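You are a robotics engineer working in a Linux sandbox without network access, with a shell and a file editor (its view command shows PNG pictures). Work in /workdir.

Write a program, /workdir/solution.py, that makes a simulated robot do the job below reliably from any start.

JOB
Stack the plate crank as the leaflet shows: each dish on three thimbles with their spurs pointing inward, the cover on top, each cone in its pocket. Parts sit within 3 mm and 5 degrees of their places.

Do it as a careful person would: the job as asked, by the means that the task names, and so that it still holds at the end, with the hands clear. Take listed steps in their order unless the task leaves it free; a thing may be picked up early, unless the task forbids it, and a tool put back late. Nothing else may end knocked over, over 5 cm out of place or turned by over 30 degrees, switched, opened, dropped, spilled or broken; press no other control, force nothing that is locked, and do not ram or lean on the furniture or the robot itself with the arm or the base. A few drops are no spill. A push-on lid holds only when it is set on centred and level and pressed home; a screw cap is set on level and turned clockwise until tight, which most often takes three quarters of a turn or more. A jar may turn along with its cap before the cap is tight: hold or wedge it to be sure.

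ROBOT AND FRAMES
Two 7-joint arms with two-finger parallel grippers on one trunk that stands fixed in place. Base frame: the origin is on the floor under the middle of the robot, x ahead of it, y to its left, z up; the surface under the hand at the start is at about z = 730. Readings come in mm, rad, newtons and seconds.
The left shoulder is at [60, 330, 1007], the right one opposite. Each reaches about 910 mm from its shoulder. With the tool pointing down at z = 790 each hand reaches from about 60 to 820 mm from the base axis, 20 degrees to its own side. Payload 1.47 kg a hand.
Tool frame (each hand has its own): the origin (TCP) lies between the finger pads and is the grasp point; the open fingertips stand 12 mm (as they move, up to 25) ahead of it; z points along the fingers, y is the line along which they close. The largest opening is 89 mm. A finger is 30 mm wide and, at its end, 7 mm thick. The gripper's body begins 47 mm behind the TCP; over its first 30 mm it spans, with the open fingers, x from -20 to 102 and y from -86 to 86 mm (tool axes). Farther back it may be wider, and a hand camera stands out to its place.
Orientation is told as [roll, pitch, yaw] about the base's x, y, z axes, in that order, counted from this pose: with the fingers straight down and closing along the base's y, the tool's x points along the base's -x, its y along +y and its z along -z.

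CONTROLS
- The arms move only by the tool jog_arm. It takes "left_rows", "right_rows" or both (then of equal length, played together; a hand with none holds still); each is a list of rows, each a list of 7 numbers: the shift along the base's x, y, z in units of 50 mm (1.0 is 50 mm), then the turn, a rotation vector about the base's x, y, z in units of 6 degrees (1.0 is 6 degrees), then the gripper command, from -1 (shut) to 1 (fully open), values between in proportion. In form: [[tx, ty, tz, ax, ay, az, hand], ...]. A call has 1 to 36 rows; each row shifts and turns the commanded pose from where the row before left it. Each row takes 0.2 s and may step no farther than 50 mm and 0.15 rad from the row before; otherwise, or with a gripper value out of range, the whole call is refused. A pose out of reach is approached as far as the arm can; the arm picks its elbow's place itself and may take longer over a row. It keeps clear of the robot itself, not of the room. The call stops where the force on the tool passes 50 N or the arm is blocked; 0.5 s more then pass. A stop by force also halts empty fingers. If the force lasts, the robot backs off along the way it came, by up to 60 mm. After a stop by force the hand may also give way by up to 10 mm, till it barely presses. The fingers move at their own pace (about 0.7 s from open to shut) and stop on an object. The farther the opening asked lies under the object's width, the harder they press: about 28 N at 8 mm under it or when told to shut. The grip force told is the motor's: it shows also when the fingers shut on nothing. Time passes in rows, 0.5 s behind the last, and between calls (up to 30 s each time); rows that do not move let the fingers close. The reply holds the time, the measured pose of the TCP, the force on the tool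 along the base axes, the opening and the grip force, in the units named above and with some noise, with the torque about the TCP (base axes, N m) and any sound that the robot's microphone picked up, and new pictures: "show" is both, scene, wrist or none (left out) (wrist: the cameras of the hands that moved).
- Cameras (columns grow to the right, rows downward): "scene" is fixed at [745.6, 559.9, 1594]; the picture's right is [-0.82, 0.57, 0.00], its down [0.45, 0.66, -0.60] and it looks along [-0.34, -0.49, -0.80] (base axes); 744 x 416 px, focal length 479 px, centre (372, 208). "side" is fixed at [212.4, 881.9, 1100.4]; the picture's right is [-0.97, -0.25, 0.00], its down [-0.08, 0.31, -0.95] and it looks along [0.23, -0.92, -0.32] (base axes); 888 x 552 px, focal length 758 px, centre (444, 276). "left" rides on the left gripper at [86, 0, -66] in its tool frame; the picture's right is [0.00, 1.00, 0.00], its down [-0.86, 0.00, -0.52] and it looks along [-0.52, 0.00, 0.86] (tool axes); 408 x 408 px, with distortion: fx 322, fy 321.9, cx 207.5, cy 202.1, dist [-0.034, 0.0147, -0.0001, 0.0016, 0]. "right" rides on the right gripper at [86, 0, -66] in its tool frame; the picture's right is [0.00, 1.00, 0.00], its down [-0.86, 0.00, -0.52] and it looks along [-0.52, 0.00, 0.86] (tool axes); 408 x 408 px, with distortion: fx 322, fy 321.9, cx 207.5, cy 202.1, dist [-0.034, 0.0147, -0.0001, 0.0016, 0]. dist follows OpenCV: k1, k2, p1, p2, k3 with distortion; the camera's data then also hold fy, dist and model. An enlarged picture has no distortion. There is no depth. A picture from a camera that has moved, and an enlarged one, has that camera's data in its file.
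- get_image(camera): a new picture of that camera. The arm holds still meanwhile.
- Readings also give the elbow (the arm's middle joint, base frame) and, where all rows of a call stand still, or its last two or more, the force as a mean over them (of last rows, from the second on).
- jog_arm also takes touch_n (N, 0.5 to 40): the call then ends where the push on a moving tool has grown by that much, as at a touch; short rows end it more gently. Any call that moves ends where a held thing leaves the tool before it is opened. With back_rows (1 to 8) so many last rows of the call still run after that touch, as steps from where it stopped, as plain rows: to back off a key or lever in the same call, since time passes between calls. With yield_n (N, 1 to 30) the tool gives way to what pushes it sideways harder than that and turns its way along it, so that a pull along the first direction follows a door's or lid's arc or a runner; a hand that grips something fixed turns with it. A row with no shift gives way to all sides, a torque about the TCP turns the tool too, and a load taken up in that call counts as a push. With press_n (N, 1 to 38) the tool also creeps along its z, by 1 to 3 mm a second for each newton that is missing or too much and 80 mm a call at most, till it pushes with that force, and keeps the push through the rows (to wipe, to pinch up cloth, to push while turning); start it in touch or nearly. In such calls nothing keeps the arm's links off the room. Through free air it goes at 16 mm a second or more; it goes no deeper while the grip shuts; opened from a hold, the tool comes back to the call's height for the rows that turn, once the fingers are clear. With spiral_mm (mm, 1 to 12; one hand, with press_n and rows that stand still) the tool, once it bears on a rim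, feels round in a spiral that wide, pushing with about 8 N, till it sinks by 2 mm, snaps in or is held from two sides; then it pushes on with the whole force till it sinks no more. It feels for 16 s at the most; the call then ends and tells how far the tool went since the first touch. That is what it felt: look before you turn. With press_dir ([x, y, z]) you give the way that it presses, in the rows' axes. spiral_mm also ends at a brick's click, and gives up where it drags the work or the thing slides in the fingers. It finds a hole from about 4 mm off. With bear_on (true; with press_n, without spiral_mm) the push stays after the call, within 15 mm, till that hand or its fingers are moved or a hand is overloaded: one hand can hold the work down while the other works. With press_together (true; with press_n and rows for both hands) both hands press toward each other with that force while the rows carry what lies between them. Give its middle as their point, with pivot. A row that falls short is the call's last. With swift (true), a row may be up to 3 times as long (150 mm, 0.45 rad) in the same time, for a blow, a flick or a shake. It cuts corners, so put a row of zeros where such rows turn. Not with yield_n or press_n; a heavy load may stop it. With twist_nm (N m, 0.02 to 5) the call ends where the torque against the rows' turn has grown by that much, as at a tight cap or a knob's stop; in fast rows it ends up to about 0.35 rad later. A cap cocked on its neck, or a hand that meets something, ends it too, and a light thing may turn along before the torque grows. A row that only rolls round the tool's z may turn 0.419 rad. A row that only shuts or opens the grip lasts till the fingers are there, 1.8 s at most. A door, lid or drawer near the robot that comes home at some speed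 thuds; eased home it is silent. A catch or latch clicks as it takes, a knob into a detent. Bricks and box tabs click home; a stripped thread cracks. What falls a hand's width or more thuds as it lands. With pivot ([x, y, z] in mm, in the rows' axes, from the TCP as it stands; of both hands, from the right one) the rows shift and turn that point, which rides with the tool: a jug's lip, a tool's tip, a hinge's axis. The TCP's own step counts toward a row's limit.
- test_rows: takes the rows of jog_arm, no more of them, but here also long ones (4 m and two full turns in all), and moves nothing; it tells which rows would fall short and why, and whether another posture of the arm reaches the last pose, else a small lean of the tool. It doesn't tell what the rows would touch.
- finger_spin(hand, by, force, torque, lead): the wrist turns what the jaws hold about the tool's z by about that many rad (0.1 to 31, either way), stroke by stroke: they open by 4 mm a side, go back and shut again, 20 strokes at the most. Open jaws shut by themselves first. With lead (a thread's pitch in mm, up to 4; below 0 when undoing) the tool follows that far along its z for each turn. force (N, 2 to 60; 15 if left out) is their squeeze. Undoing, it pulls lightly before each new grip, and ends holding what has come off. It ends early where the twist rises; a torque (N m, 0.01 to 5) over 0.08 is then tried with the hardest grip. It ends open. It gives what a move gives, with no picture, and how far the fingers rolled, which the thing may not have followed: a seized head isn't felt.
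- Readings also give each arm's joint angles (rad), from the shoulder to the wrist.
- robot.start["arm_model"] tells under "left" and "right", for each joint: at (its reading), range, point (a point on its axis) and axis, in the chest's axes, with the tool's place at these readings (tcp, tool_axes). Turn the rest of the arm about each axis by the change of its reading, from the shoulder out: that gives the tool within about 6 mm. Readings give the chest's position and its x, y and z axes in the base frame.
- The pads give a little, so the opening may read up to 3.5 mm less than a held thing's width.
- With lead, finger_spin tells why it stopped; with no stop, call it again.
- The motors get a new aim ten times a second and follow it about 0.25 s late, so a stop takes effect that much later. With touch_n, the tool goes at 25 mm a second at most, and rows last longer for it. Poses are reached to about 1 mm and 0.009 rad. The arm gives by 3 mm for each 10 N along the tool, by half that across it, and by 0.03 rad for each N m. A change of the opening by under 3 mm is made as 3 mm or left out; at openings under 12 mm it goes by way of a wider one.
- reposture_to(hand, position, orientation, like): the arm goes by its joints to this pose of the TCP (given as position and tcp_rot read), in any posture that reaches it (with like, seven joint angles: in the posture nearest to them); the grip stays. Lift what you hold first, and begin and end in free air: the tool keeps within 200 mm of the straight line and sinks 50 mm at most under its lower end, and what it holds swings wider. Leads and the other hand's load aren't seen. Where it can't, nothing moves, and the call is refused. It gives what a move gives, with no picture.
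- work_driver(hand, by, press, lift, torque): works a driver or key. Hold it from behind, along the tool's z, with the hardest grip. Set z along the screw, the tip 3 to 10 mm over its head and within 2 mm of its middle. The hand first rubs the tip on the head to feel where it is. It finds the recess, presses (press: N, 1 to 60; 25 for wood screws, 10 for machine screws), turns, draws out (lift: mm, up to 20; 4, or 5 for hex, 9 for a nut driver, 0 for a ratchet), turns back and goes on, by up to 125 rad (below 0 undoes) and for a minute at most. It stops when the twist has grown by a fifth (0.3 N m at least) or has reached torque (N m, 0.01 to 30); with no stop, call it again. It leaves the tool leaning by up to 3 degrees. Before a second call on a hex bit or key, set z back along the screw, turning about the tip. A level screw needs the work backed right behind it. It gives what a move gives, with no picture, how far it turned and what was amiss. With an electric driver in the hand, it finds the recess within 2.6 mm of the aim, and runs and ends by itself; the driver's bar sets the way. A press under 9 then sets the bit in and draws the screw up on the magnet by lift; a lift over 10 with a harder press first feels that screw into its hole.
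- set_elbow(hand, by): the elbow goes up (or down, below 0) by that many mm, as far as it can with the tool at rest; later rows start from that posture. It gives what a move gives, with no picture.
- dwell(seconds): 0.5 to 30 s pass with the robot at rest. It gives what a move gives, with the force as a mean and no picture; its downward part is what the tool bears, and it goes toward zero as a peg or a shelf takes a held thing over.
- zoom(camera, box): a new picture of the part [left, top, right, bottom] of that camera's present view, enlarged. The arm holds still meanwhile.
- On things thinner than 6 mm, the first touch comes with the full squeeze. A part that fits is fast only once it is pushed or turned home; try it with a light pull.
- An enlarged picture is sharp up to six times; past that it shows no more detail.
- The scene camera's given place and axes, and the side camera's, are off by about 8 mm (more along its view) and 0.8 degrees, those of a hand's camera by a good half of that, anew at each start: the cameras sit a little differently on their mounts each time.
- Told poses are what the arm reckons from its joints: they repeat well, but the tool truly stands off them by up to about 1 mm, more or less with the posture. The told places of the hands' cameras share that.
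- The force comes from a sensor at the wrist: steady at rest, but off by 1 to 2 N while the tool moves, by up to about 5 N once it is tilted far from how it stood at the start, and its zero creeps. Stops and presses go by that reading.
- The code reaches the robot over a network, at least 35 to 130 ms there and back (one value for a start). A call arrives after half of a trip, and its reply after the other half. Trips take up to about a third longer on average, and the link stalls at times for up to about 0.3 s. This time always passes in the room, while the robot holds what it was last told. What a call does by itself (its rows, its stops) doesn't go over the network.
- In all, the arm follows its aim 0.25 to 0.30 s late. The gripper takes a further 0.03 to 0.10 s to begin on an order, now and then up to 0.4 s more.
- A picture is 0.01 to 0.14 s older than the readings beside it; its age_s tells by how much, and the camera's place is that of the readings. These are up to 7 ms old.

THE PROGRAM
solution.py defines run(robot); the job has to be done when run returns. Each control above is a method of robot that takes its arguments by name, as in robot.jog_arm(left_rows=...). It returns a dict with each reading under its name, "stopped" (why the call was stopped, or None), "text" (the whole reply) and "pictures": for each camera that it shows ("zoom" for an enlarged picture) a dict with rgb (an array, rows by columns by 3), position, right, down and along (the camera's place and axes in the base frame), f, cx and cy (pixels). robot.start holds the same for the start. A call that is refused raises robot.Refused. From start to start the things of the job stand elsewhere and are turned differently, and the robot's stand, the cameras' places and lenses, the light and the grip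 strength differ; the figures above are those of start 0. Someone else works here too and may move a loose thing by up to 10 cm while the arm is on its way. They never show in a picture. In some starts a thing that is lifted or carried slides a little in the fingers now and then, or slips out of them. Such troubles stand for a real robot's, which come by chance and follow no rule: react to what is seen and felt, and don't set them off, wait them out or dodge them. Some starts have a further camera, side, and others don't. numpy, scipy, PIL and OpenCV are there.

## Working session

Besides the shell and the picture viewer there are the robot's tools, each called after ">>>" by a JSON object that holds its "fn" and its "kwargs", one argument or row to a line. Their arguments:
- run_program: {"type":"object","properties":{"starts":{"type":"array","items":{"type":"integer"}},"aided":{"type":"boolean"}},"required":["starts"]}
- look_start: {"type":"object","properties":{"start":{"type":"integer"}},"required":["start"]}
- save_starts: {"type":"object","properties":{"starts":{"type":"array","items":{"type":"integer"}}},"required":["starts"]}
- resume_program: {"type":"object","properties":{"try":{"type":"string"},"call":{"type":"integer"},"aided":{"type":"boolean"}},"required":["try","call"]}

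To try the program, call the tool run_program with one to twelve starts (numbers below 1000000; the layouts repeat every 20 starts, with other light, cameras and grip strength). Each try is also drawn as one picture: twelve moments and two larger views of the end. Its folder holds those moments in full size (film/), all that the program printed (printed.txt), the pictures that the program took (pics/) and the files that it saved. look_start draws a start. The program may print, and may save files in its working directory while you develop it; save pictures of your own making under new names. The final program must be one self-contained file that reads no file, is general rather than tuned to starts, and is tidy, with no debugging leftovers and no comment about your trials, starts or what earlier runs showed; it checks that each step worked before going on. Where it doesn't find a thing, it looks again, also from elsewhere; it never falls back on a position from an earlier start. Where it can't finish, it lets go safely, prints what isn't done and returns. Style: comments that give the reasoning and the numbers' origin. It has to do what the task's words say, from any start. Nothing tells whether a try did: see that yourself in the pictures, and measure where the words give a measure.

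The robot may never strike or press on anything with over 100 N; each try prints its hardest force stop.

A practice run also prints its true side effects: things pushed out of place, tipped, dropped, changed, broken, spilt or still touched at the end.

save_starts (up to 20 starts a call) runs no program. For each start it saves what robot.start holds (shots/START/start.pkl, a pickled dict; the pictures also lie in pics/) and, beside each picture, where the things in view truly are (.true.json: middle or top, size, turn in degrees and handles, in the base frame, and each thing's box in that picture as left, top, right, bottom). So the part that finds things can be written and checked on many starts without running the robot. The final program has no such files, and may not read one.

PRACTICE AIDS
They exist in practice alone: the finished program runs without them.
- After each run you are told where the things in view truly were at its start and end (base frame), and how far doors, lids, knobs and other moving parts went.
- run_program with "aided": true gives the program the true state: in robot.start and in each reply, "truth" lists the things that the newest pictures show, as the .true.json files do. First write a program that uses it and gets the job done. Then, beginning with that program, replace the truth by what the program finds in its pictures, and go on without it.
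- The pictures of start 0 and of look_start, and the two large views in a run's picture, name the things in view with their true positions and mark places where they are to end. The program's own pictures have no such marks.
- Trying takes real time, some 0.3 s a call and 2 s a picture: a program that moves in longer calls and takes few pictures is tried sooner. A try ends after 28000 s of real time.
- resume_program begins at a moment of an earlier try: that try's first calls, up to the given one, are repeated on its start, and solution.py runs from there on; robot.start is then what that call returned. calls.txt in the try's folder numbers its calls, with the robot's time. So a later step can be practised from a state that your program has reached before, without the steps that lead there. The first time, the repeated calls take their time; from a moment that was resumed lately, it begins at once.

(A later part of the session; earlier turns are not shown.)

```bash
cd /workdir && ls && cat build.sh && cat /tmp/h4.py && wc -l src/*.py && diff -r src /tmp/src_final3
```

```text
build.sh
dev
mont.py
pics
runs
shots
solution.py
src
start0
tr.py
#!/bin/bash
cd /workdir; if [ "$1" = final ]; then cat src/*.py > solution.py; else cat src/*.py dev/debug.py $1 > solution.py; fi
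python3 -c "import solution" && (python3 -m pyflakes solution.py 2>/dev/null | head -5; wc -l solution.py)

# dazzle a camera by start: chosen from the start's left y reading
_run3=run
def _gain(rgb,g): return np.clip(255*((rgb/255.)**2.2*g)**(1/2.2),0,255).round().astype(np.uint8)
class _Dazzle:
    def __init__(s,r,side,share):
        s._r=r; s.Refused=r.Refused; s.start=r.start; s.side=side
        rgb=r.start['pictures'][side]['rgb']
        s.g=next((g for g in np.arange(1,40,.25) if np.median(_gain(rgb,g).mean(2))>=share),1)
        r.start['pictures'][side]['rgb']=_gain(rgb,s.g); _print('DAZZLE',side,s.g,np.mean(r.start['pictures'][side]['rgb'].max(2)>=250))
    def __getattr__(s,n): return getattr(s._r,n)
    def zoom(s,**k):
        r=s._r.zoom(**k)
        if k['camera']==s.side: r['pictures']['zoom']['rgb']=_gain(r['pictures']['zoom']['rgb'],s.g)
        return r
def run(robot):
    if np.median(robot.start['pictures']['left']['rgb'].mean(2))>250: return _run3(robot)
    _run3(_Dazzle(robot,'right',253.6))
    35 src/00_head.py
   186 src/10_geometry.py
   157 src/20_models.py
   349 src/30_vision.py
   219 src/40_hand.py
   214 src/50_bench.py
   148 src/60_grasps.py
   633 src/70_job.py
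  1941 total
diff -r src/40_hand.py /tmp/src_final3/40_hand.py
47,49d46
<         # A camera keeps its exposure. With half its picture at full scale, colours are lost, and pale
<         # parts show only from close by, in the hand's own shade.
<         self.dazzled = bool(np.mean(self.lens['rgb'].max(2) >= 250) > 0.5)
diff -r src/50_bench.py /tmp/src_final3/50_bench.py
39c39
<     return not thing.colour or views[0].hand.dazzled or colour_of(thing, views) == thing.colour
---
>     return not thing.colour or colour_of(thing, views) == thing.colour
diff -r src/70_job.py /tmp/src_final3/70_job.py
109,119c109,111
<         """The camera is mounted at 31 degrees to the fingers; tipped by that, it looks straight down.
< 
<         Where the arm doesn't reach so far, it looks outward from the shoulder at a slant.
<         """
<         hand, point = self.hand, np.array([x, y, BOARD_Z])
<         for yaw, slant in [(180, 0)] + [(hand.bearing(point) + 180, slant) for slant in range(0, 41, 8)]:
<             tool = hand.facing(point, height / np.cos(np.radians(slant)), yaw, 31 + slant)
<             if hand.stretch(tool) < STRETCHED - 12:
<                 break
<         self.travel(tool, None if self.held else OPEN, exact=False)
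<         return hand.look()
---
>         """The camera is mounted at 31 degrees to the fingers; tipped by that, it looks straight down."""
>         self.travel(self.hand.facing((x, y, BOARD_Z), height, 180, 31), None if self.held else OPEN, exact=False)
>         return self.hand.look()
123,126d114
<     def use_to_search(self, hand):
<         """Uses this hand, or the other one if only that one's camera sees well."""
<         self.use(min((hand, self.right, self.left), key=lambda each: each.dazzled))
< 
129c117
<         self.use_to_search(hand)
---
>         self.use(hand)
136,137d123
<         if not self.held:
<             self.use_to_search(self.hand)
169d154
<         second = min(self.right.mount_doubt, self.left.mount_doubt) == 1
175c160
<         if second and apart(seen.pose, base.pose) < 5:
---
>         if hand is self.left and apart(seen.pose, base.pose) < 5:
189c174
<     def tie_to_base(self, hand, views):
---
>     def tie_to_base(self, views):
195c180
<                     self.find_base(self.sweep(self.right, shift) if shift else views)
---
>                     self.find_base(self.sweep(self.hand, shift) if shift else views)
198d182
<                 self.use(hand)
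209,210c193
<             yaw = hand.bearing((500, y)) + 35 * hand.sign
<             self.travel(hand.facing((750, y + shift, 860), 420, yaw, -12), exact=False)
---
>             self.travel(hand.facing((750, y + shift, 860), 420, hand.bearing((500, y)) - 35, -12), exact=False)
220,221c203
<         other = self.left if self.hand is self.right else self.right
<         self.tie_to_base(self.hand, views)
---
>         self.tie_to_base(views)
224c206
<         self.tie_to_base(other, views)
---
>         self.tie_to_base(views)
308,309c290,291
<         """The best move to one of the goals, or None. Changing hands costs a little, a dazzled camera much."""
<         hands = [(0.7 * (hand is not self.hand) + 6 * hand.dazzled, hand) for hand in (self.right, self.left)]
---
>         """The best move to one of the goals, or None. Changing hands takes time, so it costs a little."""
>         hands = [(0.0 if hand is self.hand else 0.7, hand) for hand in (self.right, self.left)]
```

```bash
cd /workdir && cat dev/debug.py && ls runs | tail -15
```

```text
# ======== development hooks ========
import pickle, sys, time, builtins
_ARMS=[]; _LOG=[]; _VIEWS=[]; _T=[0.0]; _TRUTH=[None]; _N=[0]; _OUT=[]
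def _d(*a): _OUT.append(f'[{_N[0]} {_T[0]:.0f}s] '+' '.join(str(x) for x in a))
_print=print
def print(*a): _print(f'[{_N[0]}]',*a); _d('!!',*a)
def _ps(T): return f'({T[0,3]:.1f},{T[1,3]:.1f},{T[2,3]:.1f}) y{yaw_of(T):.1f} t{tilt_of(T):.1f}'
def _st(s): return f'd({s[0]:.1f},{s[1]:.1f},{s[2]:.1f}|'+','.join(f'{a:.1f}' for a in np.degrees(s[3:]))+')'
class _Robot:
    def __init__(s,r): s._r=r; s.start=r.start; s.Refused=r.Refused
    def __getattr__(s,n):
        f=getattr(s._r,n)
        def g(**k):
            r=f(**k); _N[0]+=1; _T[0]=r.get('time_s',_T[0])
            if r.get('truth'): _TRUTH[0]=r['truth']
            if 'right_elbow' in r: _ARMS.append([_N[0],n=='set_elbow']+[x for h in('left','right') for x in [*r[h+'_position'],*r[h+'_elbow'],*np.degrees(r[h+'_joint angles'])]])
            if r.get('stopped') and 'spiral_mm' not in k and ('touch_n' not in k or 'touch' not in r['stopped']): _d('STOP',r['stopped'],[(r[h+'_position'],r[h+'_opening']) for h in('left','right') if h+'_rows' in k])
            if 'spiral_mm' in k: _d('SPIRAL',r['text'][r['text'].find('right_elbow'):].replace('\n',' ')[35:400])
            for key in r:
                if 'sound' in key or 'heard' in key: _d('SOUND',key,r[key])
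                if 'fall short' in key: _d('short',str(r[key])[:170])
            return r
        return g
def _wrap(cls,name,after):
    f=getattr(cls,name) if cls else globals()[name]
    def g(*a,**k):
        t=time.process_time(); r=f(*a,**k); after(r,time.process_time()-t,*a,**k); return r
    setattr(cls,name,g) if cls else globals().__setitem__(name,g)
def _look(v,t,h,*a,**k):
    v.n=len(_VIEWS); _VIEWS.append(dict(call=_N[0],f=v.f,centre=v.centre,told_tool=v.told_tool,opening=h.opening,side=h.side,mount=h.mount,told_mount=h.told_mount,offset=h.offset,cast=h.cast,truth=_TRUTH[0]))
_wrap(Hand,'look',_look)
def _bf(r,t,thing,starts,views,spread,others,*a,**k):
    who=sys._getframe(2).f_code.co_name; _d(' ',who,f'v{views[0].n}',thing,f'q{r:.2f}',_ps(thing.pose),_st(np.kron(np.eye(2),(a[1] if len(a)>1 else np.eye(3)).T)@step_between(starts[0],thing.pose)),f'n{len(starts)}')
    _LOG.append((who,views[0].n,r,[(thing.kind,thing.pose)],[(o.kind,o.pose) for o in others],starts[0]))
_wrap(None,'best_fit',_bf)
_fit=fit
def fit(things,views,spread,others=(),*a,**k):
    p=things[0].pose; r=_fit(things,views,spread,others,*a,**k); who=sys._getframe(1).f_code.co_name
    if who in('measure_stack','calibrate','<genexpr>','find_one','weigh'):
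        if who in('measure_stack','calibrate') or who=='find_one' and r[0]>.45: _d(' ',who,f'v{views[0].n}',things[0],f'q{r[0]:.2f} L{r[1]:.0f}',_ps(things[0].pose),_st(step_between(p,things[0].pose)))
        if who=='measure_stack': _LOG.append((who,views[0].n,r[0],[(o.kind,o.pose) for o in things],[(o.kind,o.pose) for o in others],p))
    return r
_wrap(Hand,'feel',lambda r,t,h,goal,n,s,**k:_d('  feel',r,_st(step_between(goal,h.pose)),h.force,h.opening))
_wrap(Hand,'fingers',lambda r,t,h,o:_d('  fingers',o,h.opening,h.force))
def _plan(m,t,job,thing,goals,placing,chk=True):
    if not chk: return
    if m: _d('plan',thing,_ps(thing.pose),m.hand.side,f'cost {m.cost:.1f} to {_ps(m.goal)} L{np.degrees(norm(yaw_and_lean(m.start@m.grasp.tool)[1])):.0f}/{np.degrees(norm(yaw_and_lean(m.goal@m.grasp.tool)[1])):.0f} w{m.grasp.width} az{wrap(yaw_and_lean(m.grasp.tool)[0]-180):.0f} lean{np.degrees(np.arcsin(m.grasp.tool[2,0])):.0f} at{m.grasp.tool[:3,3].round()} tw {m.hand.twist(m.start@m.grasp.tool):.0f}/{m.hand.twist(m.goal@m.grasp.tool):.0f} {t:.1f}s')
    else: _d('plan',thing,_ps(thing.pose),'NONE',f'{t:.1f}s')
_wrap(Job,'plan',_plan)
_wrap(Bench,'take_stock',lambda r,t,b,*a,**k:_d('stock',f'{t:.0f}s',', '.join(f'{x} {x.pose[:3,3].round()}'+(f' t{tilt_of(x.pose):.0f}' if tilt_of(x.pose)>2 else '') for x in b.loose)))
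_JOB=[]
_wrap(Job,'__init__',lambda r,t,j,*a:_JOB.append(j))
_run=run
def run(robot):
    try: _run(_Robot(robot))
    finally:
        j=_JOB[0]; open('debug.txt','w').write('\n'.join(_OUT)+'\n')
        pickle.dump(dict(arms=_ARMS,log=_LOG,views=_VIEWS,things=[(t.kind,t.colour,t.pose) for t in [j.bench.board]+j.bench.standing() if t]),open('debug.pkl','wb'))
_wrap(Hand,'press_down',lambda r,t,h,n,s:_d('  press',s.round(1),h.pose[:3,3].round(1),h.force,h.opening))
def _ease(r,t,j,tool,u):
    _d('  eased',j.held,_st(step_between(tool,j.hand.pose)))
_wrap(Job,'ease_in',_ease)
048_start166
048_start167
048_start168
048_start169
049_start168
050_start200
050_start201
050_start202
050_start203
050_start204
050_start205
050_start206
050_start207
050_start208
050_start209
```

```bash
cd /workdir && cat src/00_head.py src/40_hand.py src/50_bench.py
```

```text
"""Stacks the plate crank in the order of its leaflet: four tiers of three thimbles and a dish,
then the cover, then the three cones.

First each hand sweeps its side of the table with its own camera, and ties that camera and its
fingertips to the crank's base. Things are found by matching the edges of solid models with the
edges in the pictures. Then each step goes like this:

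1. Choose a hand and a grasp that have room both where the part lies and where it goes. If there
   is none, or the part has fallen over, first stand it in a free spot.
2. Measure the part again from close by, as someone may have moved it, and pick it up.
3. Above its place, measure the part in the fingers and the stack in one picture. The errors of
   arm and camera are then the same for both, and drop out.
4. Lower it till it rests, let go, and check in another picture that it sits within the limits.

A step that fails is tried again, by preference with another grasp. After each mishap, and once
more at the end, the stack is looked over: what has fallen onto it is taken off, and what has been
knocked is set anew.

Lengths are in mm and angles in degrees, except in rotation vectors. Poses are 4 x 4 matrices in
the robot's frame unless another is named; "the base" always means the crank's base plate.
"""

import collections
import functools
import itertools

import cv2
import numpy as np
from numpy.linalg import inv, norm
from scipy.fft import fft2, ifft2
from scipy.optimize import least_squares
from scipy.spatial import ConvexHull
from scipy.spatial.transform import Rotation



# ----------------------------------------------------------------------------------------------
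# Moving a hand
# ----------------------------------------------------------------------------------------------

DOWN = np.diag([-1.0, 1.0, -1.0])       # the tool's axes at zero roll, pitch and yaw
OPEN = 89.0
# From the arm's model: this point of the tool frame is level with the wrist's bend, 76 mm beside it.
WRIST = (0, 0, -247)
FOLDED, STRETCHED = 135.0, 645.0        # from there to the shoulder; the arm's own limits are 131 and 649


class Trouble(Exception):
    """A step didn't work; the message says what was seen or felt."""


class Stuck(Exception):
    """The job can't go on."""


def tool_pose(at, yaw, lean=(0.0, 0.0, 0.0)):
    """Fingers down, turned by yaw about the vertical, then tipped by the rotation vector `lean`."""
    return pose(at, turn_by(lean) @ about('z', yaw) @ DOWN)


def yaw_and_lean(tool):
    """The reverse of tool_pose."""
    axis = np.cross(-UP, tool[:3, 2])
    lean = axis * np.arctan2(norm(axis), -tool[2, 2]) / (norm(axis) + 1e-12)
    return yaw_of(turn_by(-lean) @ tool[:3, :3] @ DOWN), lean


class Hand:
    """One arm with its gripper and camera."""

    def __init__(self, robot, side):
        self.robot, self.side = robot, side
        self.sign = 1 if side == 'left' else -1
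        start = robot.start
        self.shoulder = np.add(start['chest position'], start['arm_model'][side]['point'][1])
        self.offset = np.zeros(3)       # added to told positions, so that both arms agree on the base
        self.cast = np.zeros(2)         # of its camera's colours
        self.command = 1.0              # the gripper's
        self.read(start)
        self.aim = self.pose            # the commanded pose, from which the next rows count
        self.lens = start['pictures'][side]
        # A camera keeps its exposure. With half its picture at full scale, colours are lost, and pale
        # parts show only from close by, in the hand's own shade.
        self.dazzled = bool(np.mean(self.lens['rgb'].max(2) >= 250) > 0.5)
        self.told_mount = inv(self.pose) @ camera_pose(self.lens)
        self.mount, self.mount_doubt = self.told_mount, 4.0     # the camera in the tool frame; mm

    def call(self, control, **arguments):
        try:
            return getattr(self.robot, control)(**arguments)
        except self.robot.Refused as refusal:
            raise Trouble(f'the robot refused {control} ({refusal})') from refusal

    def read(self, reply):
        """Takes in a reply's readings; returns why the call was stopped, if it was."""
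        def own(name):
            return reply[f'{self.side}_{name}']
        turn = Rotation.from_euler('xyz', own('tcp_rot')).as_matrix() @ DOWN
        self.pose = pose(self.offset + own('position'), turn)
        self.opening, self.force = own('opening'), np.array(own('wrist_force'))
        self.last_joint, self.elbow = np.degrees(own('joint angles')[6]), np.array(own('elbow'))
        return reply['stopped']

    def shift(self, by):
        """Corrects where the hand is believed to be."""
        self.offset = self.offset + by
        self.pose, self.aim = pose(by) @ self.pose, pose(by) @ self.aim

    def bearing(self, at):
        """The direction from the shoulder to a point."""
        return heading(at[:2] - self.shoulder[:2])

    def twist(self, tool):
        """The last joint's angle, near enough: 0 with the camera on the side away from the shoulder."""
        return wrap(yaw_and_lean(tool)[0] - self.bearing(tool[:3, 3]) - 180)

    def stretch(self, tool):
        """From the shoulder to the wrist's bend."""
        x, y, z = moved(inv(tool), self.shoulder) - WRIST
        return np.hypot(np.hypot(x, y) - 76, z)

    def strain(self, tool):
        """How awkward a pose is for the arm: 0 for an easy one, infinite for one not to be tried."""
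        twist, stretch = abs(self.twist(tool)), self.stretch(tool)
        lean = np.degrees(norm(yaw_and_lean(tool)[1]))
        # The last joint ends at 175 degrees; a leaning hand needs the margin. Lifting by 100 mm takes
        # 12 mm more reach. Leaning farther, the gripper's body would lie on the table.
        if twist > 152 or not FOLDED < stretch < STRETCHED - 12 or lean > 66:
            return np.inf
        return (max(0, twist - 90) / 50) ** 2 + (max(0, stretch - 540) / 70) ** 2 + (lean / 30) ** 2

    def above(self, tool, z):
        """The tool pose lifted to this height, or as near to it as the arm reaches."""
        poses = [lifted(tool, mm) for mm in np.arange(z - tool[2, 3], -1, -10)]
        return next((at for at in poses if self.stretch(at) < STRETCHED), poses[0])

    def path(self, start, goal, shares):
        """Poses on the straight way between two, never turning through the last joint's stop."""
        a, b = (np.r_[tool[:3, 3], self.twist(tool), yaw_and_lean(tool)[1]] for tool in (start, goal))
        if start is self.aim:
            # Close to the stop, only the joint's own reading tells which side of it the hand is on.
            a[3] = self.sign * self.last_joint + wrap(a[3] - self.sign * self.last_joint)
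        states = [a + (b - a) * share for share in shares]
        return [tool_pose(s[:3], s[3] + self.bearing(s) + 180, s[4:]) for s in states]

    def rows(self, goals, stride=45.0, turn=0.14):
        """Rows through these poses; the steps stay a little under a row's limits, 50 mm and 0.15 rad."""
        rows = []
        for start, goal in zip([self.aim] + goals, goals):
            def steps(shares):
                path = self.path(start, goal, shares)
                return np.array([step_between(*pair) for pair in zip(path, path[1:])])

            shift = norm(goal[:3, 3] - start[:3, 3])
            angle = 16 * norm(steps(np.linspace(0, 1, 17))[:, 3:], axis=1).max()
            # A short last step, 3 mm or one degree, lets the arm come to rest before the call ends.
            last = 1 / max(shift / min(3, stride), np.degrees(angle), 1)
            count = int(np.ceil(max(shift / stride, angle / turn) * (1 - last))) if last < 0.5 else 0
            shares = np.r_[np.linspace(0, 1 - last, count + 1), 1]
            rows += [[*step[:3] / 50, *np.degrees(step[3:]) / 6, self.command] for step in steps(shares)]
        return np.array(rows).tolist()

    def jog(self, rows, **options):
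        """Plays the rows, 36 a call; returns why they were stopped, if they were."""
        for first in range(0, len(rows), 36):
            part = rows[first:first + 36]
            stopped = self.read(self.call('jog_arm', **{f'{self.side}_rows': part}, **options))
            for row in part:
                self.aim = nudged(self.aim, np.r_[np.multiply(row[:3], 50), np.radians(row[3:6]) * 6])
            # The arm rests up to 1 mm off its aim, anew after each move. Counting from the reading
            # would pass that on to the next move, so the reading only draws the aim toward it,
            # unless the arm has missed by about twice its precision.
            miss = step_between(self.aim, self.pose)
            fell_short = stopped or norm(miss[:3]) > 2 or norm(miss[3:]) > 0.015
            self.aim = nudged(self.aim, miss * (1 if fell_short else 0.3))
            if stopped:
                return stopped
        return None

    def raise_elbow(self):
        """The elbow drifts sideways as the hand moves, toward the wall and the first joint's stop."""
        wrist, elbow = moved(self.pose, WRIST) - self.shoulder, self.elbow - self.shoulder
        if abs(np.cross(wrist, elbow)[2]) > 60 * norm(wrist[:2]):       # 60 mm out of the upright plane
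            self.read(self.call('set_elbow', hand=self.side, by=400))
            self.aim = self.pose

    def can_follow(self, goals):
        """Whether the arm reaches all along this way. Nothing moves, so the rows may be long."""
        reply = self.call('test_rows', **{f'{self.side}_rows': self.rows(goals, 500, 0.8)[:36]})
        return not reply.get(f'{self.side} hand would fall short')

    def move(self, goal, opening=None, exact=True):
        """A move through free air; the fingers go to `opening` on the way.

        An `exact` one has failed if it misses by four times the arm's precision.
        """
        if opening is not None:
            self.set_command(opening)
        stopped = self.jog(self.rows([goal]))
        miss = step_between(self.pose, goal)
        if stopped or exact and (norm(miss[:3]) > 4 or norm(miss[3:]) > 0.04):
            raise Trouble(f'the {self.side} hand ended {norm(miss[:3]):.0f} mm from its goal'
                          f' ({stopped or "out of reach"})')

    def feel(self, goal, newtons, stride):
        """A slow move that ends at a touch; returns whether there was one.

        The force reads up to 2 N off on the way, so 3 N is the lightest touch that can be trusted.
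        Without a touch the hand has to arrive, or a part might be let go in mid air; rubbing and
        the arm's give account for up to 6 mm.
        """
        touched = bool(self.jog(self.rows([goal], stride), touch_n=newtons))
        miss = norm(goal[:3, 3] - self.pose[:3, 3])
        if not touched and miss > 6:
            raise Trouble(f'the {self.side} hand ended {miss:.0f} mm from its goal without a touch')
        return touched

    def press_down(self, newtons, shift):
        """Presses down while shifting sideways; the still rows give a steady reading of the force."""
        rows = [[*step / 50, 0, 0, 0, self.command] for step in (shift, *np.zeros((3, 3)))]
        self.jog(np.array(rows).tolist(), press_n=newtons, press_dir=[0, 0, -1])

    def set_command(self, opening):
        """The opening is linear in the command, from -0.6 mm (pressed shut) to 89 mm."""
        self.command = float(np.clip((opening + 0.6) / 44.8 - 1, -1, 1))

    def fingers(self, opening):
        self.set_command(opening)
        self.jog([[0.0] * 6 + [self.command]])

    def facing(self, point, distance, yaw, tip=0.0):
        """The tool pose that has the point in mid picture, with the hand tipped about the jaws' line."""
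        turn = about('z', yaw) @ DOWN @ about('y', tip)
        return pose(point - turn @ moved(self.told_mount, (0, 0, distance)), turn)

    def look(self, points=None, margin=8.0):
        """A view of these points and `margin` mm round them, or the camera's whole view.

        Even that is taken as an enlarged picture, since those are free of distortion.
        """
        size = self.lens['rgb'].shape[0]
        box = [0, 0, size, size]
        if points is not None:
            local = moved(inv(self.pose @ self.mount), points)
            depth = np.maximum(local[:, 2:], 30)
            lens = self.lens
            pixels = lens['f'] * local[:, :2] / depth + (lens['cx'], lens['cy'])
            low, high = np.clip(pixels.min(0), 0, size), np.clip(pixels.max(0), 0, size)
            # Enlarging past four times adds blur and grain rather than detail.
            half = int(np.clip((high - low).max() / 2 + margin * lens['f'] / depth.mean(), size // 8, size // 2))
            u, v = np.clip((low + high) / 2, half, size - half).astype(int).tolist()
            box = [u - half, v - half, u + half, v + half]
        return View(self, self.call('zoom', camera=self.side, box=box)['pictures']['zoom'])


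# ----------------------------------------------------------------------------------------------
# What lies where
# ----------------------------------------------------------------------------------------------

DISHES = ('blue', 'green', 'pink', 'white')     # from the bottom up, as in the leaflet's steps
CONES = ('orange', 'yellow', 'purple')          # from left to right, seen from the rack's side
WORK_AREA = (170, 820), (-700, 560)             # the part of the table that the hands can reach
BEHIND_BOARD = (500, 1050), (-450, 350)         # from the board's middle to the wall
SMALL = ('thimble', 'cone')                     # the parts that can fall over

# How to search for each kind: the cell's size (mm), the yaws to try, how many the kit has, their
# colours, and the share of matched edges above which a find is sure. That share lies between what
# clutter gives and what the part does; it is lowest for a cone, which its colour gives away.
Search = collections.namedtuple('Search', 'cell yaws count colours share')
SEARCHES = {'dish': Search(2.5, [0], 4, DISHES, 0.4),
            'cover': Search(2.5, range(0, 120, 5), 1, (), 0.3),
            'cone': Search(1.5, range(0, 360, 15), 3, CONES, 0.15),
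            'thimble': Search(1.5, range(0, 360, 15), 12, (), 0.27)}


def area_round(point):
    """As far as a part is moved by someone else, or rolls after a fall, plus its own half width."""
    return [(middle - 150, middle + 150) for middle in point[:2]]


def colour_of(thing, views):
    """The nearest of the colours that this kind comes in, or None if it looks like none of them."""
    patch = moved(thing.pose, ring(25, 5) if thing.kind == 'dish' else ring(3, 15))     # its floor, or its core
    tints = np.vstack([view.tint(patch[None])[0][view.shows(patch)] for view in views])
    if not len(tints):
        return None
    off = {colour: off_colour(np.median(tints, axis=0), colour) for colour in SEARCHES[thing.kind].colours}
    return min(off, key=off.get) if min(off.values()) < 1.5 else None


def rightly_coloured(thing, views):
    """Edges alone can mislead: an empty pocket has much the same ones as a cone's foot."""
    return not thing.colour or views[0].hand.dazzled or colour_of(thing, views) == thing.colour


def find_one(kind, views, area, yaws, level, reach):
    """The best match for a large thing that lies level, and the share of its edges that are matched.

    Any such thing shows well over 500 mm of edge; a match with less is scaled down.
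    """
    found = []
    for at in Plan(views, *area, 4.0).search(kind, UPRIGHT, yaws, 3, level):
        thing = Thing(kind, at)
        share, length = fit([thing], views, doubt(reach, 0.05, 0.02, 3), reach=reach)
        found.append((share * min(1, length / 500), thing))
    return max(found, key=lambda pair: pair[0], default=(0, None))


class Bench:
    """The things on the table."""

    def __init__(self):
        self.table = Thing('table', flat(z=TABLE_Z))
        self.board = self.leaflet = self.base = None
        self.stacked = {}               # for each step that is done, its part
        self.loose = []
        self.mirages = []               # parts that seemed to show from afar, but not from close by
        self.bad_spots = []             # where a part couldn't be set down

    @property
    def stack(self):
        return [self.base, *self.stacked.values()]

    def standing(self, but=None):
        """All that stands on the table and the board, and may hide a part."""
        return [t for t in (self.leaflet, *self.stack, *self.loose) if t is not None and t is not but]

    def move_stack(self, base_pose):
        """The base is now known to be here, and all that is on it has gone along."""
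        motion = base_pose @ inv(self.base.pose)
        for thing in self.stack + [t for t in self.loose if t.raised]:
            thing.pose = motion @ thing.pose

    def inside_board(self, points, far=0.0, right=0.0):
        """How far within the board's outline, widened on these two sides, the points lie."""
        local = (points[..., :2] - self.board.pose[:2, 3]) @ self.board.pose[:2, :2]
        half = self.board.shape.half[:2]
        return np.minimum(half + (far, 0) - local, half + (0, right) + local).min(-1)

    def level(self, points):
        """No part is under 12 mm wide, so one whose middle is this near to the board stands on it."""
        return np.where(self.inside_board(points) > -5, BOARD_Z, TABLE_Z)

    def settle(self, thing):
        """Lays a part level where it has to be so; returns how well its pose is then known."""
        yaw = 0.01 if thing.kind == 'dish' else 8       # half the search's step; a dish's yaw doesn't show
        spot, within = thing.spot, self.inside_board(thing.corners)
        if thing.raised:
            return doubt(2, 1, 2, yaw)
        overhangs = within.min() < -15 and within.max() > 0
        if tilt_of(spot) > 4 or overhangs and not (thing.kind in SMALL and thing.rest is UPRIGHT):
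            return doubt(3, 3, 4, yaw)      # it leans on something, or may tip over the board's edge
        thing.pose = flat(*spot[:2, 3], self.level(spot[:3, 3]), yaw_of(spot)) @ thing.rest
        return doubt(3, 0.7, 0.3, yaw)

    def gaps(self, shape, at, but=None):
        """How far a body in this pose is from each thing."""
        things = [t for t in (self.table, self.board, *self.standing(but)) if t is not None]
        return np.array([gap_between(shape, at, t.shape, t.pose) for t in things])

    def ground(self, plan, on_floors):
        """For each cell of the plan, the height on which a part would rest there; nan where none can."""
        # The table ends 45 mm before the board and 70 mm left of it, and goes on along the other sides.
        heights = np.where(self.inside_board(plan.grid, 115, 115) > -35, self.level(plan.grid), np.nan)
        for thing in filter(None, [self.leaflet] + [t for t in self.standing() if t.kind in FLOORS]):
            outline = np.rint((thing.corners[:, :2] - plan.grid[0, 0]) / plan.cell).astype(np.int32)
            floor = thing.pose[2, 3] + FLOORS.get(thing.kind, np.nan) if on_floors else np.nan
            cv2.fillConvexPoly(heights, cv2.convexHull(outline), floor)
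        return heights

    def take_stock(self, views, area, fallen=True, leniency=1.0):
        """Finds the loose parts in this area afresh; the large ones first, as they rule out the rest.

        With a `leniency` under 1 it also lists doubtful finds, which a close look will settle.
        """
        (x0, x1), (y0, y1) = area
        former = [t for t in self.loose if x0 < t.pose[0, 3] < x1 and y0 < t.pose[1, 3] < y1]
        self.loose = [t for t in self.loose if t not in former]
        plans = {}
        for kind, how in SEARCHES.items():
            known = [t for t in self.standing() if t.kind == kind and (t.sure or t.colour)]
            missing, colours = how.count - len(known), set(how.colours) - {t.colour for t in known}
            if missing <= 0:
                continue
            if how.cell not in plans:
                plans[how.cell] = Plan(views, (x0 - 50, x1 + 50), (y0 - 50, y1 + 50), how.cell)
            plan = plans[how.cell]
            ground = self.ground(plan, fallen)
            if kind == 'cone':
                ground[~plan.tinted(BOARD_Z + 8, colours)] = np.nan
            # Twice as many poses as parts, and some more, since clutter may outdo a part in the rough search.
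            count = 2 * missing + 8
            hunches = [Thing(kind, at) for rest in (RESTS[kind] if fallen else [UPRIGHT])
                       for at in plan.search(kind, rest, how.yaws, count, ground)]
            if fallen:
                hunches += self.propped(kind, colours, plan, count, ground) + [t for t in former if t.kind == kind]
            found = [(self.weigh(thing, views), thing) for thing in hunches if not self.overlaps(thing)]
            for share, thing in sorted(found, key=lambda pair: -pair[0]):
                thing.colour, thing.sure = colour_of(thing, views) if how.colours else None, share > how.share
                if (missing and share > leniency * how.share and not self.overlaps(thing)
                        and (thing.colour in colours or not how.colours)):
                    self.loose.append(thing)
                    colours.discard(thing.colour)
                    missing -= 1

    def propped(self, kind, colours, plan, count, ground):
        """Hunches for a part that is more or less upright on top of others, at any height up to the stack's.

        Each is fitted from level and from six slants of 17 degrees, about what a thimble under
        one side of a dish gives, and what a thimble that is cocked on its peg has.
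        """
        top = max(t.corners[:, 2].max() for t in self.stack)
        heights = [np.where(np.isnan(ground), np.nan, z) for z in np.arange(BOARD_Z + 8, top + 8, 8)]
        things = [Thing(kind, at) for at in plan.search(kind, UPRIGHT, SEARCHES[kind].yaws, count, *heights)]
        things = [t for t in things if not colours or colour_of(t, plan.views) in colours]
        slants = [np.eye(3)] + [turn_by(about('z', a) @ (0.3, 0, 0)) for a in range(0, 360, 60)]
        for thing in things:
            guesses = [pose(thing.middle, slant) @ pose(-thing.middle) @ thing.pose for slant in slants]
            best_fit(thing, guesses, plan.views, doubt(4, 6, 8, 6), self.near(thing), 8)
        # Nothing hangs in mid air: past the table and the board, the gaps are those to other things.
        return [t for t in things if t.raised and self.gaps(t.shape, t.pose)[2:].min() < 3]

    def near(self, thing):
        """The things that may hide it from above."""
        return [t for t in self.standing() if apart(t.pose, thing.pose) < 150]

    def weigh(self, thing, views):
        """Fits a roughly found part; returns how well it matches, marked down for each mirage there."""
        rest, near = thing.rest, self.near(thing)
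        fit([thing], views, self.settle(thing), near, 2.5 * SEARCHES[thing.kind].cell)
        doubted = sum(t.rest is rest and norm(t.middle - thing.middle) < 12 for t in self.mirages)
        return evenly_matched(thing, views, near) * 0.6 ** doubted

    def overlaps(self, thing):
        """Whether it would be inside another thing, by more than a rough find is off.

        A part that is found twice has its edges on the other's faces rather than inside them, so
        their axes are compared as well, at half height; two real parts are 12 mm apart at least.
        """
        core = thing.shape.middle * UP
        return any(gap_between(thing.shape, thing.pose, t.shape, t.pose) < -2.5
                   or t.kind == thing.kind and norm(moved(t.pose, core) - moved(thing.pose, core)) < 12
                   for t in self.standing(thing))

    def uncovered(self, thing):
        """Whether nothing stands above its axis, nor above where a thimble has its spur."""
        points, eye = moved(thing.pose, [(0, 0, SPUR_TOP), (20, 0, SPUR_TOP)]), thing.middle + 1000 * UP
        return not any(t.shape.hides(moved(inv(t.pose), points), moved(inv(t.pose), eye)).any()
                       for t in self.standing(thing))

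    def strays(self):
        """The loose parts that lie on the stack or on each other, from the top down."""
        return sorted((t for t in self.loose if t.raised), key=lambda t: -t.spot[2, 3])

    def free_spots(self, thing, near):
        """Level poses on the board, 70 mm apart, where a hand has room round this part; the nearest first."""
        spots = moved(self.board.pose, [(x, y, 0) for x in range(-125, 126, 25) for y in range(-400, 401, 25)])
        spots = spots[self.inside_board(spots) > thing.shape.half[:2].max() + 10]
        # 50 mm round the part suit any grasp and 10 mm a few. By the stack, the wrist needs room too.
        room = np.min([norm(spots[:, None, :2] - t.corners[::3, :2], axis=2).min(1) - 45 * (t is self.base)
                       for t in self.standing(thing)], axis=0) - thing.shape.half[:2].max()
        room[norm(spots[:, :2] - self.base.middle[:2], axis=1) < 150] = -100
        chosen = []
        for k in np.argsort(norm(spots[:, :2] - near[:2], axis=1) + 10 * np.maximum(0, 50 - room)):
            if room[k] > 10 and all(norm((spots[k] - other)[:2]) > 70 for other in chosen + self.bad_spots):
                chosen.append(spots[k])
        return [flat(x, y, BOARD_Z) for x, y, _ in chosen]
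```

```bash
cd /workdir && sed -n 1,330p src/70_job.py
```

```text
# ----------------------------------------------------------------------------------------------
# The job
# ----------------------------------------------------------------------------------------------

# Parts and places are looked at from this height over the final pose: there the tips are clear of
# the tallest part, and the camera is still near enough to measure to half a millimetre.
HOVER = 45.0
# How far a part goes down in touch with others: a peg, the columns round a dish, a pocket.
TRAVEL_IN = {'thimble': 9.0, 'dish': 30.0, 'cover': 9.0, 'cone': 6.0}
# How much lower a part may hang after sliding in the fingers; a dish then tips about its wall.
SAG = {'thimble': 8.0, 'dish': 35.0, 'cover': 8.0, 'cone': 8.0}
# Shares of matched edges. An edge between faces that are lit alike doesn't show, so a right fit
# matches only a half to four fifths of them; a wrong one matches a third at best.
CLEAR = 0.4         # tells by itself that a part is there
FAIR = 0.3          # will do for a large thing, or where the grip or a touch tells so too


def leaflet_steps():
    """Each part in the leaflet's order, with its place in the base's frame."""
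    for tier, colour in enumerate(DISHES):
        z = PLATE_TOP + tier * TIER
        for x, y, _ in COLUMNS:
            yield Thing('thimble', flat(x, y, z, heading((-x, -y))))
        yield Thing('dish', flat(z=z + SPUR_TOP), colour)
    yield Thing('cover', flat(z=PLATE_TOP + len(DISHES) * TIER))
    for (x, y, _), colour in zip(POCKETS, CONES):
        yield Thing('cone', flat(x, y, PLATE_TOP), colour)


def levelled(at):
    """The base lies flat on the board, whatever a fit makes of its height and tilt."""
    return flat(*at[:2, 3], BOARD_Z, yaw_of(at))


def misfit(thing, goal, views, others, yaws):
    """How far a part sits from its goal, in mm and degrees; infinitely far if it doesn't show there."""
    spin = 0.01 if thing.kind == 'dish' else 4
    share = best_fit(thing, [goal @ flat(yaw=yaw) for yaw in yaws], views, doubt(1.5, 0.8, 1.5, spin), others, 3)
    if share < FAIR or not rightly_coloured(thing, views):
        return np.inf, np.inf
    error = step_between(goal, thing.pose)
    return norm(error[:3]), np.degrees(norm(error[3:]))


class Job:
    def __init__(self, robot):
        self.right, self.left = Hand(robot, 'right'), Hand(robot, 'left')
        self.hand = self.left           # the one at work; the other one waits at its own side
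        self.bench = Bench()
        self.steps = list(leaflet_steps())
        self.held = None                # the part in the hand, with its pose in the tool frame
        self.width = 0.0                # of the held part between the jaws
        self.sag = 0.0                  # how much lower than believed it may hang
        self.attempt = None             # the tool pose that is being tried
        self.shunned = []               # those that have failed in this step

    @property
    def to_do(self):
        return [step for step in self.steps if step not in self.bench.stacked]

    # ---- Getting about ----

    def has_room(self, start, end, opening, room):
        """Whether hand and load keep this far from everything on the straight way between two poses."""
        hand = self.hand
        bodies = [(hand_shape(round(max(hand.opening, opening or 0))), np.eye(4))]
        if self.held:
            bodies += [(self.held.shape, pose((0, 0, sag)) @ self.held.pose) for sag in (0, self.sag)]
        # The way is checked every 25 mm or 15 degrees, less than a finger's width.
        count = 2 + int(norm((end - start)[:3, 3]) / 25 + abs(hand.twist(start) - hand.twist(end)) / 15)
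        return all(self.bench.gaps(shape, tool @ at).min() >= room
                   for tool in hand.path(start, end, np.linspace(0, 1, count)) for shape, at in bodies)

    def travel(self, goal, opening=None, exact=True):
        """Up, across and down, crossing as low as leaves 20 mm of room, or else as high as it can."""
        hand = self.hand
        # The elbow can swing out as far as the hand travels, and the side wall may be only 280 mm from
        # the shoulder; so the hand halts every 170 mm at least to set it right.
        line = hand.path(hand.aim, goal, np.linspace(0, 1, 2 + int(apart(hand.aim, goal) / 170)))
        for height in max(hand.aim[2, 3], goal[2, 3]) + np.arange(0, 300, 25):
            halts = [hand.above(tool, height) for tool in line]
            if all(self.has_room(*leg, opening, 20) for leg in zip(halts, halts[1:])):
                break
        if halts[0][2, 3] > hand.aim[2, 3] + 3:
            hand.move(halts[0], exact=False)
        for halt in halts[1:]:
            hand.raise_elbow()
            # Far out, the arm may not get high enough; 5 mm just cover its error and the things'.
            if not self.has_room(hand.pose, halt, opening, 5):
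                raise Trouble(f'the {hand.side} hand has no clear way')
            hand.move(halt, opening, exact and halt is halts[-1])
        if halts[-1][2, 3] > goal[2, 3] + 0.1:
            hand.raise_elbow()
            hand.move(goal, opening, exact)

    def park(self):
        """Beside the board's end and well above it, out of the other arm's way."""
        at = np.array([350.0, 470.0 * self.hand.sign, 1000.0])
        if norm(self.hand.pose[:3, 3] - at) > 30:
            self.travel(tool_pose(at, self.hand.bearing(at) + 180), exact=False)

    def use(self, hand):
        if hand is not self.hand:
            self.park()
            self.hand = hand

    def look_down(self, x, y, height=350.0):
        """The camera is mounted at 31 degrees to the fingers; tipped by that, it looks straight down.

        Where the arm doesn't reach so far, it looks outward from the shoulder at a slant.
        """
        hand, point = self.hand, np.array([x, y, BOARD_Z])
        for yaw, slant in [(180, 0)] + [(hand.bearing(point) + 180, slant) for slant in range(0, 41, 8)]:
            tool = hand.facing(point, height / np.cos(np.radians(slant)), yaw, 31 + slant)
            if hand.stretch(tool) < STRETCHED - 12:
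                break
        self.travel(tool, None if self.held else OPEN, exact=False)
        return hand.look()

    # ---- Finding things ----

    def use_to_search(self, hand):
        """Uses this hand, or the other one if only that one's camera sees well."""
        self.use(min((hand, self.right, self.left), key=lambda each: each.dazzled))

    def sweep(self, hand, shift=0.0):
        """Views from 350 mm, 440 mm wide: most of this hand's side of the table shows in two or more."""
        self.use_to_search(hand)
        ys = (-40, -260, -480) if hand is self.right else (370, 150)
        return [self.look_down(x + shift / 2, y + shift)
                for k, y in enumerate(ys) for x in (370, 600)[::-1 if k % 2 else 1]]

    def views_round(self, point):
        """Three views about 120 mm apart, which together tell heights; kept within easy reach."""
        if not self.held:
            self.use_to_search(self.hand)
        x, y = np.clip(point[0], 320, 620), point[1]
        return [self.look_down(x + dx, y + dy, 330) for dx, dy in ((-40, -70), (60, 0), (-40, 70))]

    def calibrate(self, turn):
        """Ties this hand and its camera to the base: by one touch, and by four views, turned by this much."""
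        hand, base = self.hand, self.bench.base
        middle = base.pose[:3, 3]
        # The shut tips touch the plate between its pegs. A miss of over 4 mm is no error of the
        # arm, but the board or a peg.
        plate = tool_pose(middle + (0, 0, PLATE_TOP + fingertips(0)), hand.bearing(middle) + 60)
        self.travel(lifted(plate, 60), 0)
        hand.move(lifted(plate, 10))
        touched = hand.feel(lifted(plate, -8), 3, 1.5)
        error = plate[2, 3] - hand.pose[2, 3]
        hand.move(lifted(plate, 60))
        if not touched or abs(error) > 4:
            raise Trouble('the base is not where it was seen')
        hand.shift((0, 0, error))
        # An error of the mount turns with the hand while the base doesn't, and the two distances
        # tell its shift from its tilt.
        views = []
        for twist, distance in ((-140, 270), (-60, 210), (60, 270), (140, 210)):
            yaw = hand.bearing(middle) + 180 + twist + turn
            tool = hand.facing(moved(base.pose, (20, 0, PLATE_TOP)), distance, yaw)
            self.travel(tool, OPEN, exact=False)
            views.append(hand.look())
        seen = base.at(base.pose)
        share, pixels = fit_mount(seen, views)
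        if share < CLEAR or pixels > 3:         # twice what the arm's error of 1 mm makes
            hand.mount = hand.told_mount
            raise Trouble('the views of the base disagree')
        second = min(self.right.mount_doubt, self.left.mount_doubt) == 1
        hand.mount_doubt = 1.0
        # The rack's bare ceramic serves as a grey card.
        rack = moved(seen.pose, [[(98, y, 21) for y in range(-60, 61, 5)]])
        hand.cast = hand.cast + np.median(np.vstack([view.tint(rack)[0] for view in views]), 0) - TINTS['ceramic']
        # Each arm's told positions are up to about 1 mm off; the second one adopts the first one's.
        if second and apart(seen.pose, base.pose) < 5:
            hand.shift(base.pose[:3, 3] - seen.pose[:3, 3])
        else:
            base.pose = levelled(seen.pose)

    def find_base(self, views):
        """Before calibration the camera may be 15 mm off along its view, hence three heights."""
        share, base = max((find_one('base', views, WORK_AREA, range(0, 360, 5), BOARD_Z + dz, 8)
                           for dz in (0, -12, 12)), key=lambda found: found[0])
        if share < FAIR:
            raise Trouble("the base doesn't show")
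        self.bench.base = self.bench.base or base
        self.bench.move_stack(levelled(base.pose))

    def tie_to_base(self, hand, views):
        """Finds the base and calibrates on it; the base may be moved meanwhile, so this may take several tries."""
        bench = self.bench
        for shift in (0, 60, -60, 30):
            try:
                if not bench.base:
                    self.find_base(self.sweep(self.right, shift) if shift else views)
                elif shift:
                    self.find_base(self.views_round(bench.base.middle + (shift / 2, 0, 0)))
                self.use(hand)
                self.calibrate(shift / 6)
                return
            except Trouble as trouble:
                print(f'Looking again: {trouble}.')
        raise Stuck("the base can't be found")

    def find_leaflet(self):
        """The hands have to keep clear of it. It's seen slantwise from over the board, to take it all in."""
        hand, y = self.hand, self.bench.base.pose[1, 3]
        for shift in (-90, -200, 20):
            yaw = hand.bearing((500, y)) + 35 * hand.sign
            self.travel(hand.facing((750, y + shift, 860), 420, yaw, -12), exact=False)
            share, leaflet = find_one('leaflet', [hand.look()], BEHIND_BOARD, np.arange(-15, 15.1, 1.5), TABLE_Z, 15)
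            if share > CLEAR:
                return leaflet
        print('No leaflet shows behind the board.')
        return None

    def survey(self):
        """Finds the base, the leaflet, the board and the parts."""
        bench, views = self.bench, self.sweep(self.right)
        other = self.left if self.hand is self.right else self.right
        self.tie_to_base(self.hand, views)
        bench.leaflet = self.find_leaflet()
        views += self.sweep(self.left)
        self.tie_to_base(other, views)
        for shift in (0, 70, -70):
            if shift:
                views = self.sweep(self.right, shift) + self.sweep(self.left, shift)
            # The board lies along the table's edge; 0.75 degrees move its ends by 6 mm, within a fit's reach.
            share, board = find_one('board', views, WORK_AREA, np.arange(-9, 9.1, 0.75), TABLE_Z, 8)
            if share > FAIR:
                break
        else:
            raise Stuck("the board can't be found")
        bench.board = board
        # Fallen parts are slow to search for; that is done when a part is missed.
        bench.take_stock(views, WORK_AREA, fallen=False, leniency=0.65)

    def look_round(self, point):
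        """A part isn't where it was: it may have been moved by 100 mm, or have fallen near here."""
        self.bench.take_stock(self.views_round(point), area_round(point))

    def candidates(self, wanted):
        """The parts that would do. The nearest to the stack go first, while the stack is still low.

        If none is known, the whole table is searched again, each time from other places.
        """
        for shift in (0, 70, -70, None):
            parts = [t for t in self.bench.loose if (t.kind, t.colour) == (wanted.kind, wanted.colour)]
            if parts:
                return sorted(parts, key=lambda t: (not t.sure, apart(t.pose, self.bench.base.pose)))
            if shift is not None:
                views = self.sweep(self.right, shift) + self.sweep(self.left, shift)
                self.bench.take_stock(views, WORK_AREA, leniency=0.65)
        raise Stuck(f'no {wanted} can be found')

    def look_aslant(self, thing, twist):
        """A view of a part from one side, from as near as the hand has room."""
        hand = self.hand
        for distance in (170, 220, 270, 330):
            tool = hand.facing(thing.middle, distance, hand.bearing(thing.middle) + 180 + twist)
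            if crowding(self.bench, tool, 40, None, 15) < np.inf:
                break
        self.travel(tool, 40, exact=False)
        return hand.look(thing.corners, 20)

    def sight(self, thing, grasp):
        """Measures a loose part from close by. How it is turned may have been misjudged from afar."""
        if thing.rest is UPRIGHT:
            self.travel(lifted(thing.pose @ grasp.tool, HOVER), grasp.opening)
            views, spread = [self.hand.look(thing.corners, 14)], self.bench.settle(thing)
            guesses = [thing.pose @ flat(yaw=yaw) for yaw in (range(0, 360, 20) if thing.kind in SMALL else [0])]
        else:
            # A fallen part may be propped on something, and it takes two views to tell its height.
            views, spread = [self.look_aslant(thing, twist) for twist in (-110, 110)], doubt(3, 4, 6, 8)
            guesses = [thing.pose] + [thing.spot @ pose(turn=about('z', yaw) @ about('y', slope)) @ rest
                                      for yaw in (0, 180) for slope in (0, -15, 15) for rest in RESTS[thing.kind][1:]]
        share = best_fit(thing, guesses, views, spread, self.bench.standing(thing), 6)
        if share < CLEAR or not rightly_coloured(thing, views):
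            self.bench.loose.remove(thing)
            self.bench.mirages.append(thing.at(guesses[0]))
            self.look_round(thing.middle)
            raise Trouble(f"the {thing} isn't where it was seen")

    def measure_stack(self, views, others):
        """The stack as these views have it, which takes out the arm's error in this posture."""
        bench = self.bench
        still, pushed = ([thing.at(thing.pose) for thing in bench.stack] for _ in range(2))
        share, length = fit(still, views, doubt(1.2, 0.7, 0.05, 0.4), others, 3)
        # The base is loose, too. It has been pushed if a fit that may roam matches far better; such a
        # fit gains up to 0.13 from the columns' play alone, and 0.35 or more from a real push.
        fit(pushed, views, doubt(6, 0.7, 0.05, 2), others, 12)
        roaming, _ = fit(pushed, views, doubt(3, 0.7, 0.05, 1.5), others, 4)
        stack, share = (pushed, roaming) if roaming > max(share, FAIR) + 0.15 else (still, share)
        if share < FAIR or length < 60:
            self.find_base(self.views_round(bench.base.middle))
            raise Trouble("the stack isn't where it was seen")
        if not alike(bench.base.pose, stack[0].pose, doubt(2.5, 5, 1, 2)):      # more than the arm errs
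            bench.move_stack(levelled(stack[0].pose))
        return stack

    # ---- Handling parts ----

    def reaches(self, hand, poses):
        self.use(hand)                  # or the other arm might count as being in the way
        return hand.can_follow(poses)

    def plan(self, thing, goals, placing, check_reach=True):
        """The best move to one of the goals, or None. Changing hands costs a little, a dazzled camera much."""
        hands = [(0.7 * (hand is not self.hand) + 6 * hand.dazzled, hand) for hand in (self.right, self.left)]
        offered = PLACING[thing.kind] + ([] if placing else MAKESHIFT[thing.kind])
        return choose_move(self.bench, hands, thing, offered, goals, self.shunned, check_reach and self.reaches)

    def plan_stop(self, thing, goals):
        """A move that stands the part up in a free spot, or else lays it so that this can be done next.

        From there it has to get on to one of the goals, if there are any.
        """
        between = (thing.pose[:3, 3] + self.bench.base.pose[:3, 3]) / 2
        self.bench.loose.remove(thing)
        try:
            spots = self.bench.free_spots(thing, between)
            rests = [UPRIGHT] if thing.rest is UPRIGHT else [UPRIGHT, thing.rest]
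            for rest, spot in itertools.product(rests, spots):
                turned = [spot @ flat(yaw=yaw) for yaw in range(0, 360, 30)]
                move = self.plan(thing, [(0, at @ rest) for at in turned], False, not goals)
                if not move:
                    continue
                if not goals:
                    return move
                # Each way of turning it there costs what the move from there on would.
```

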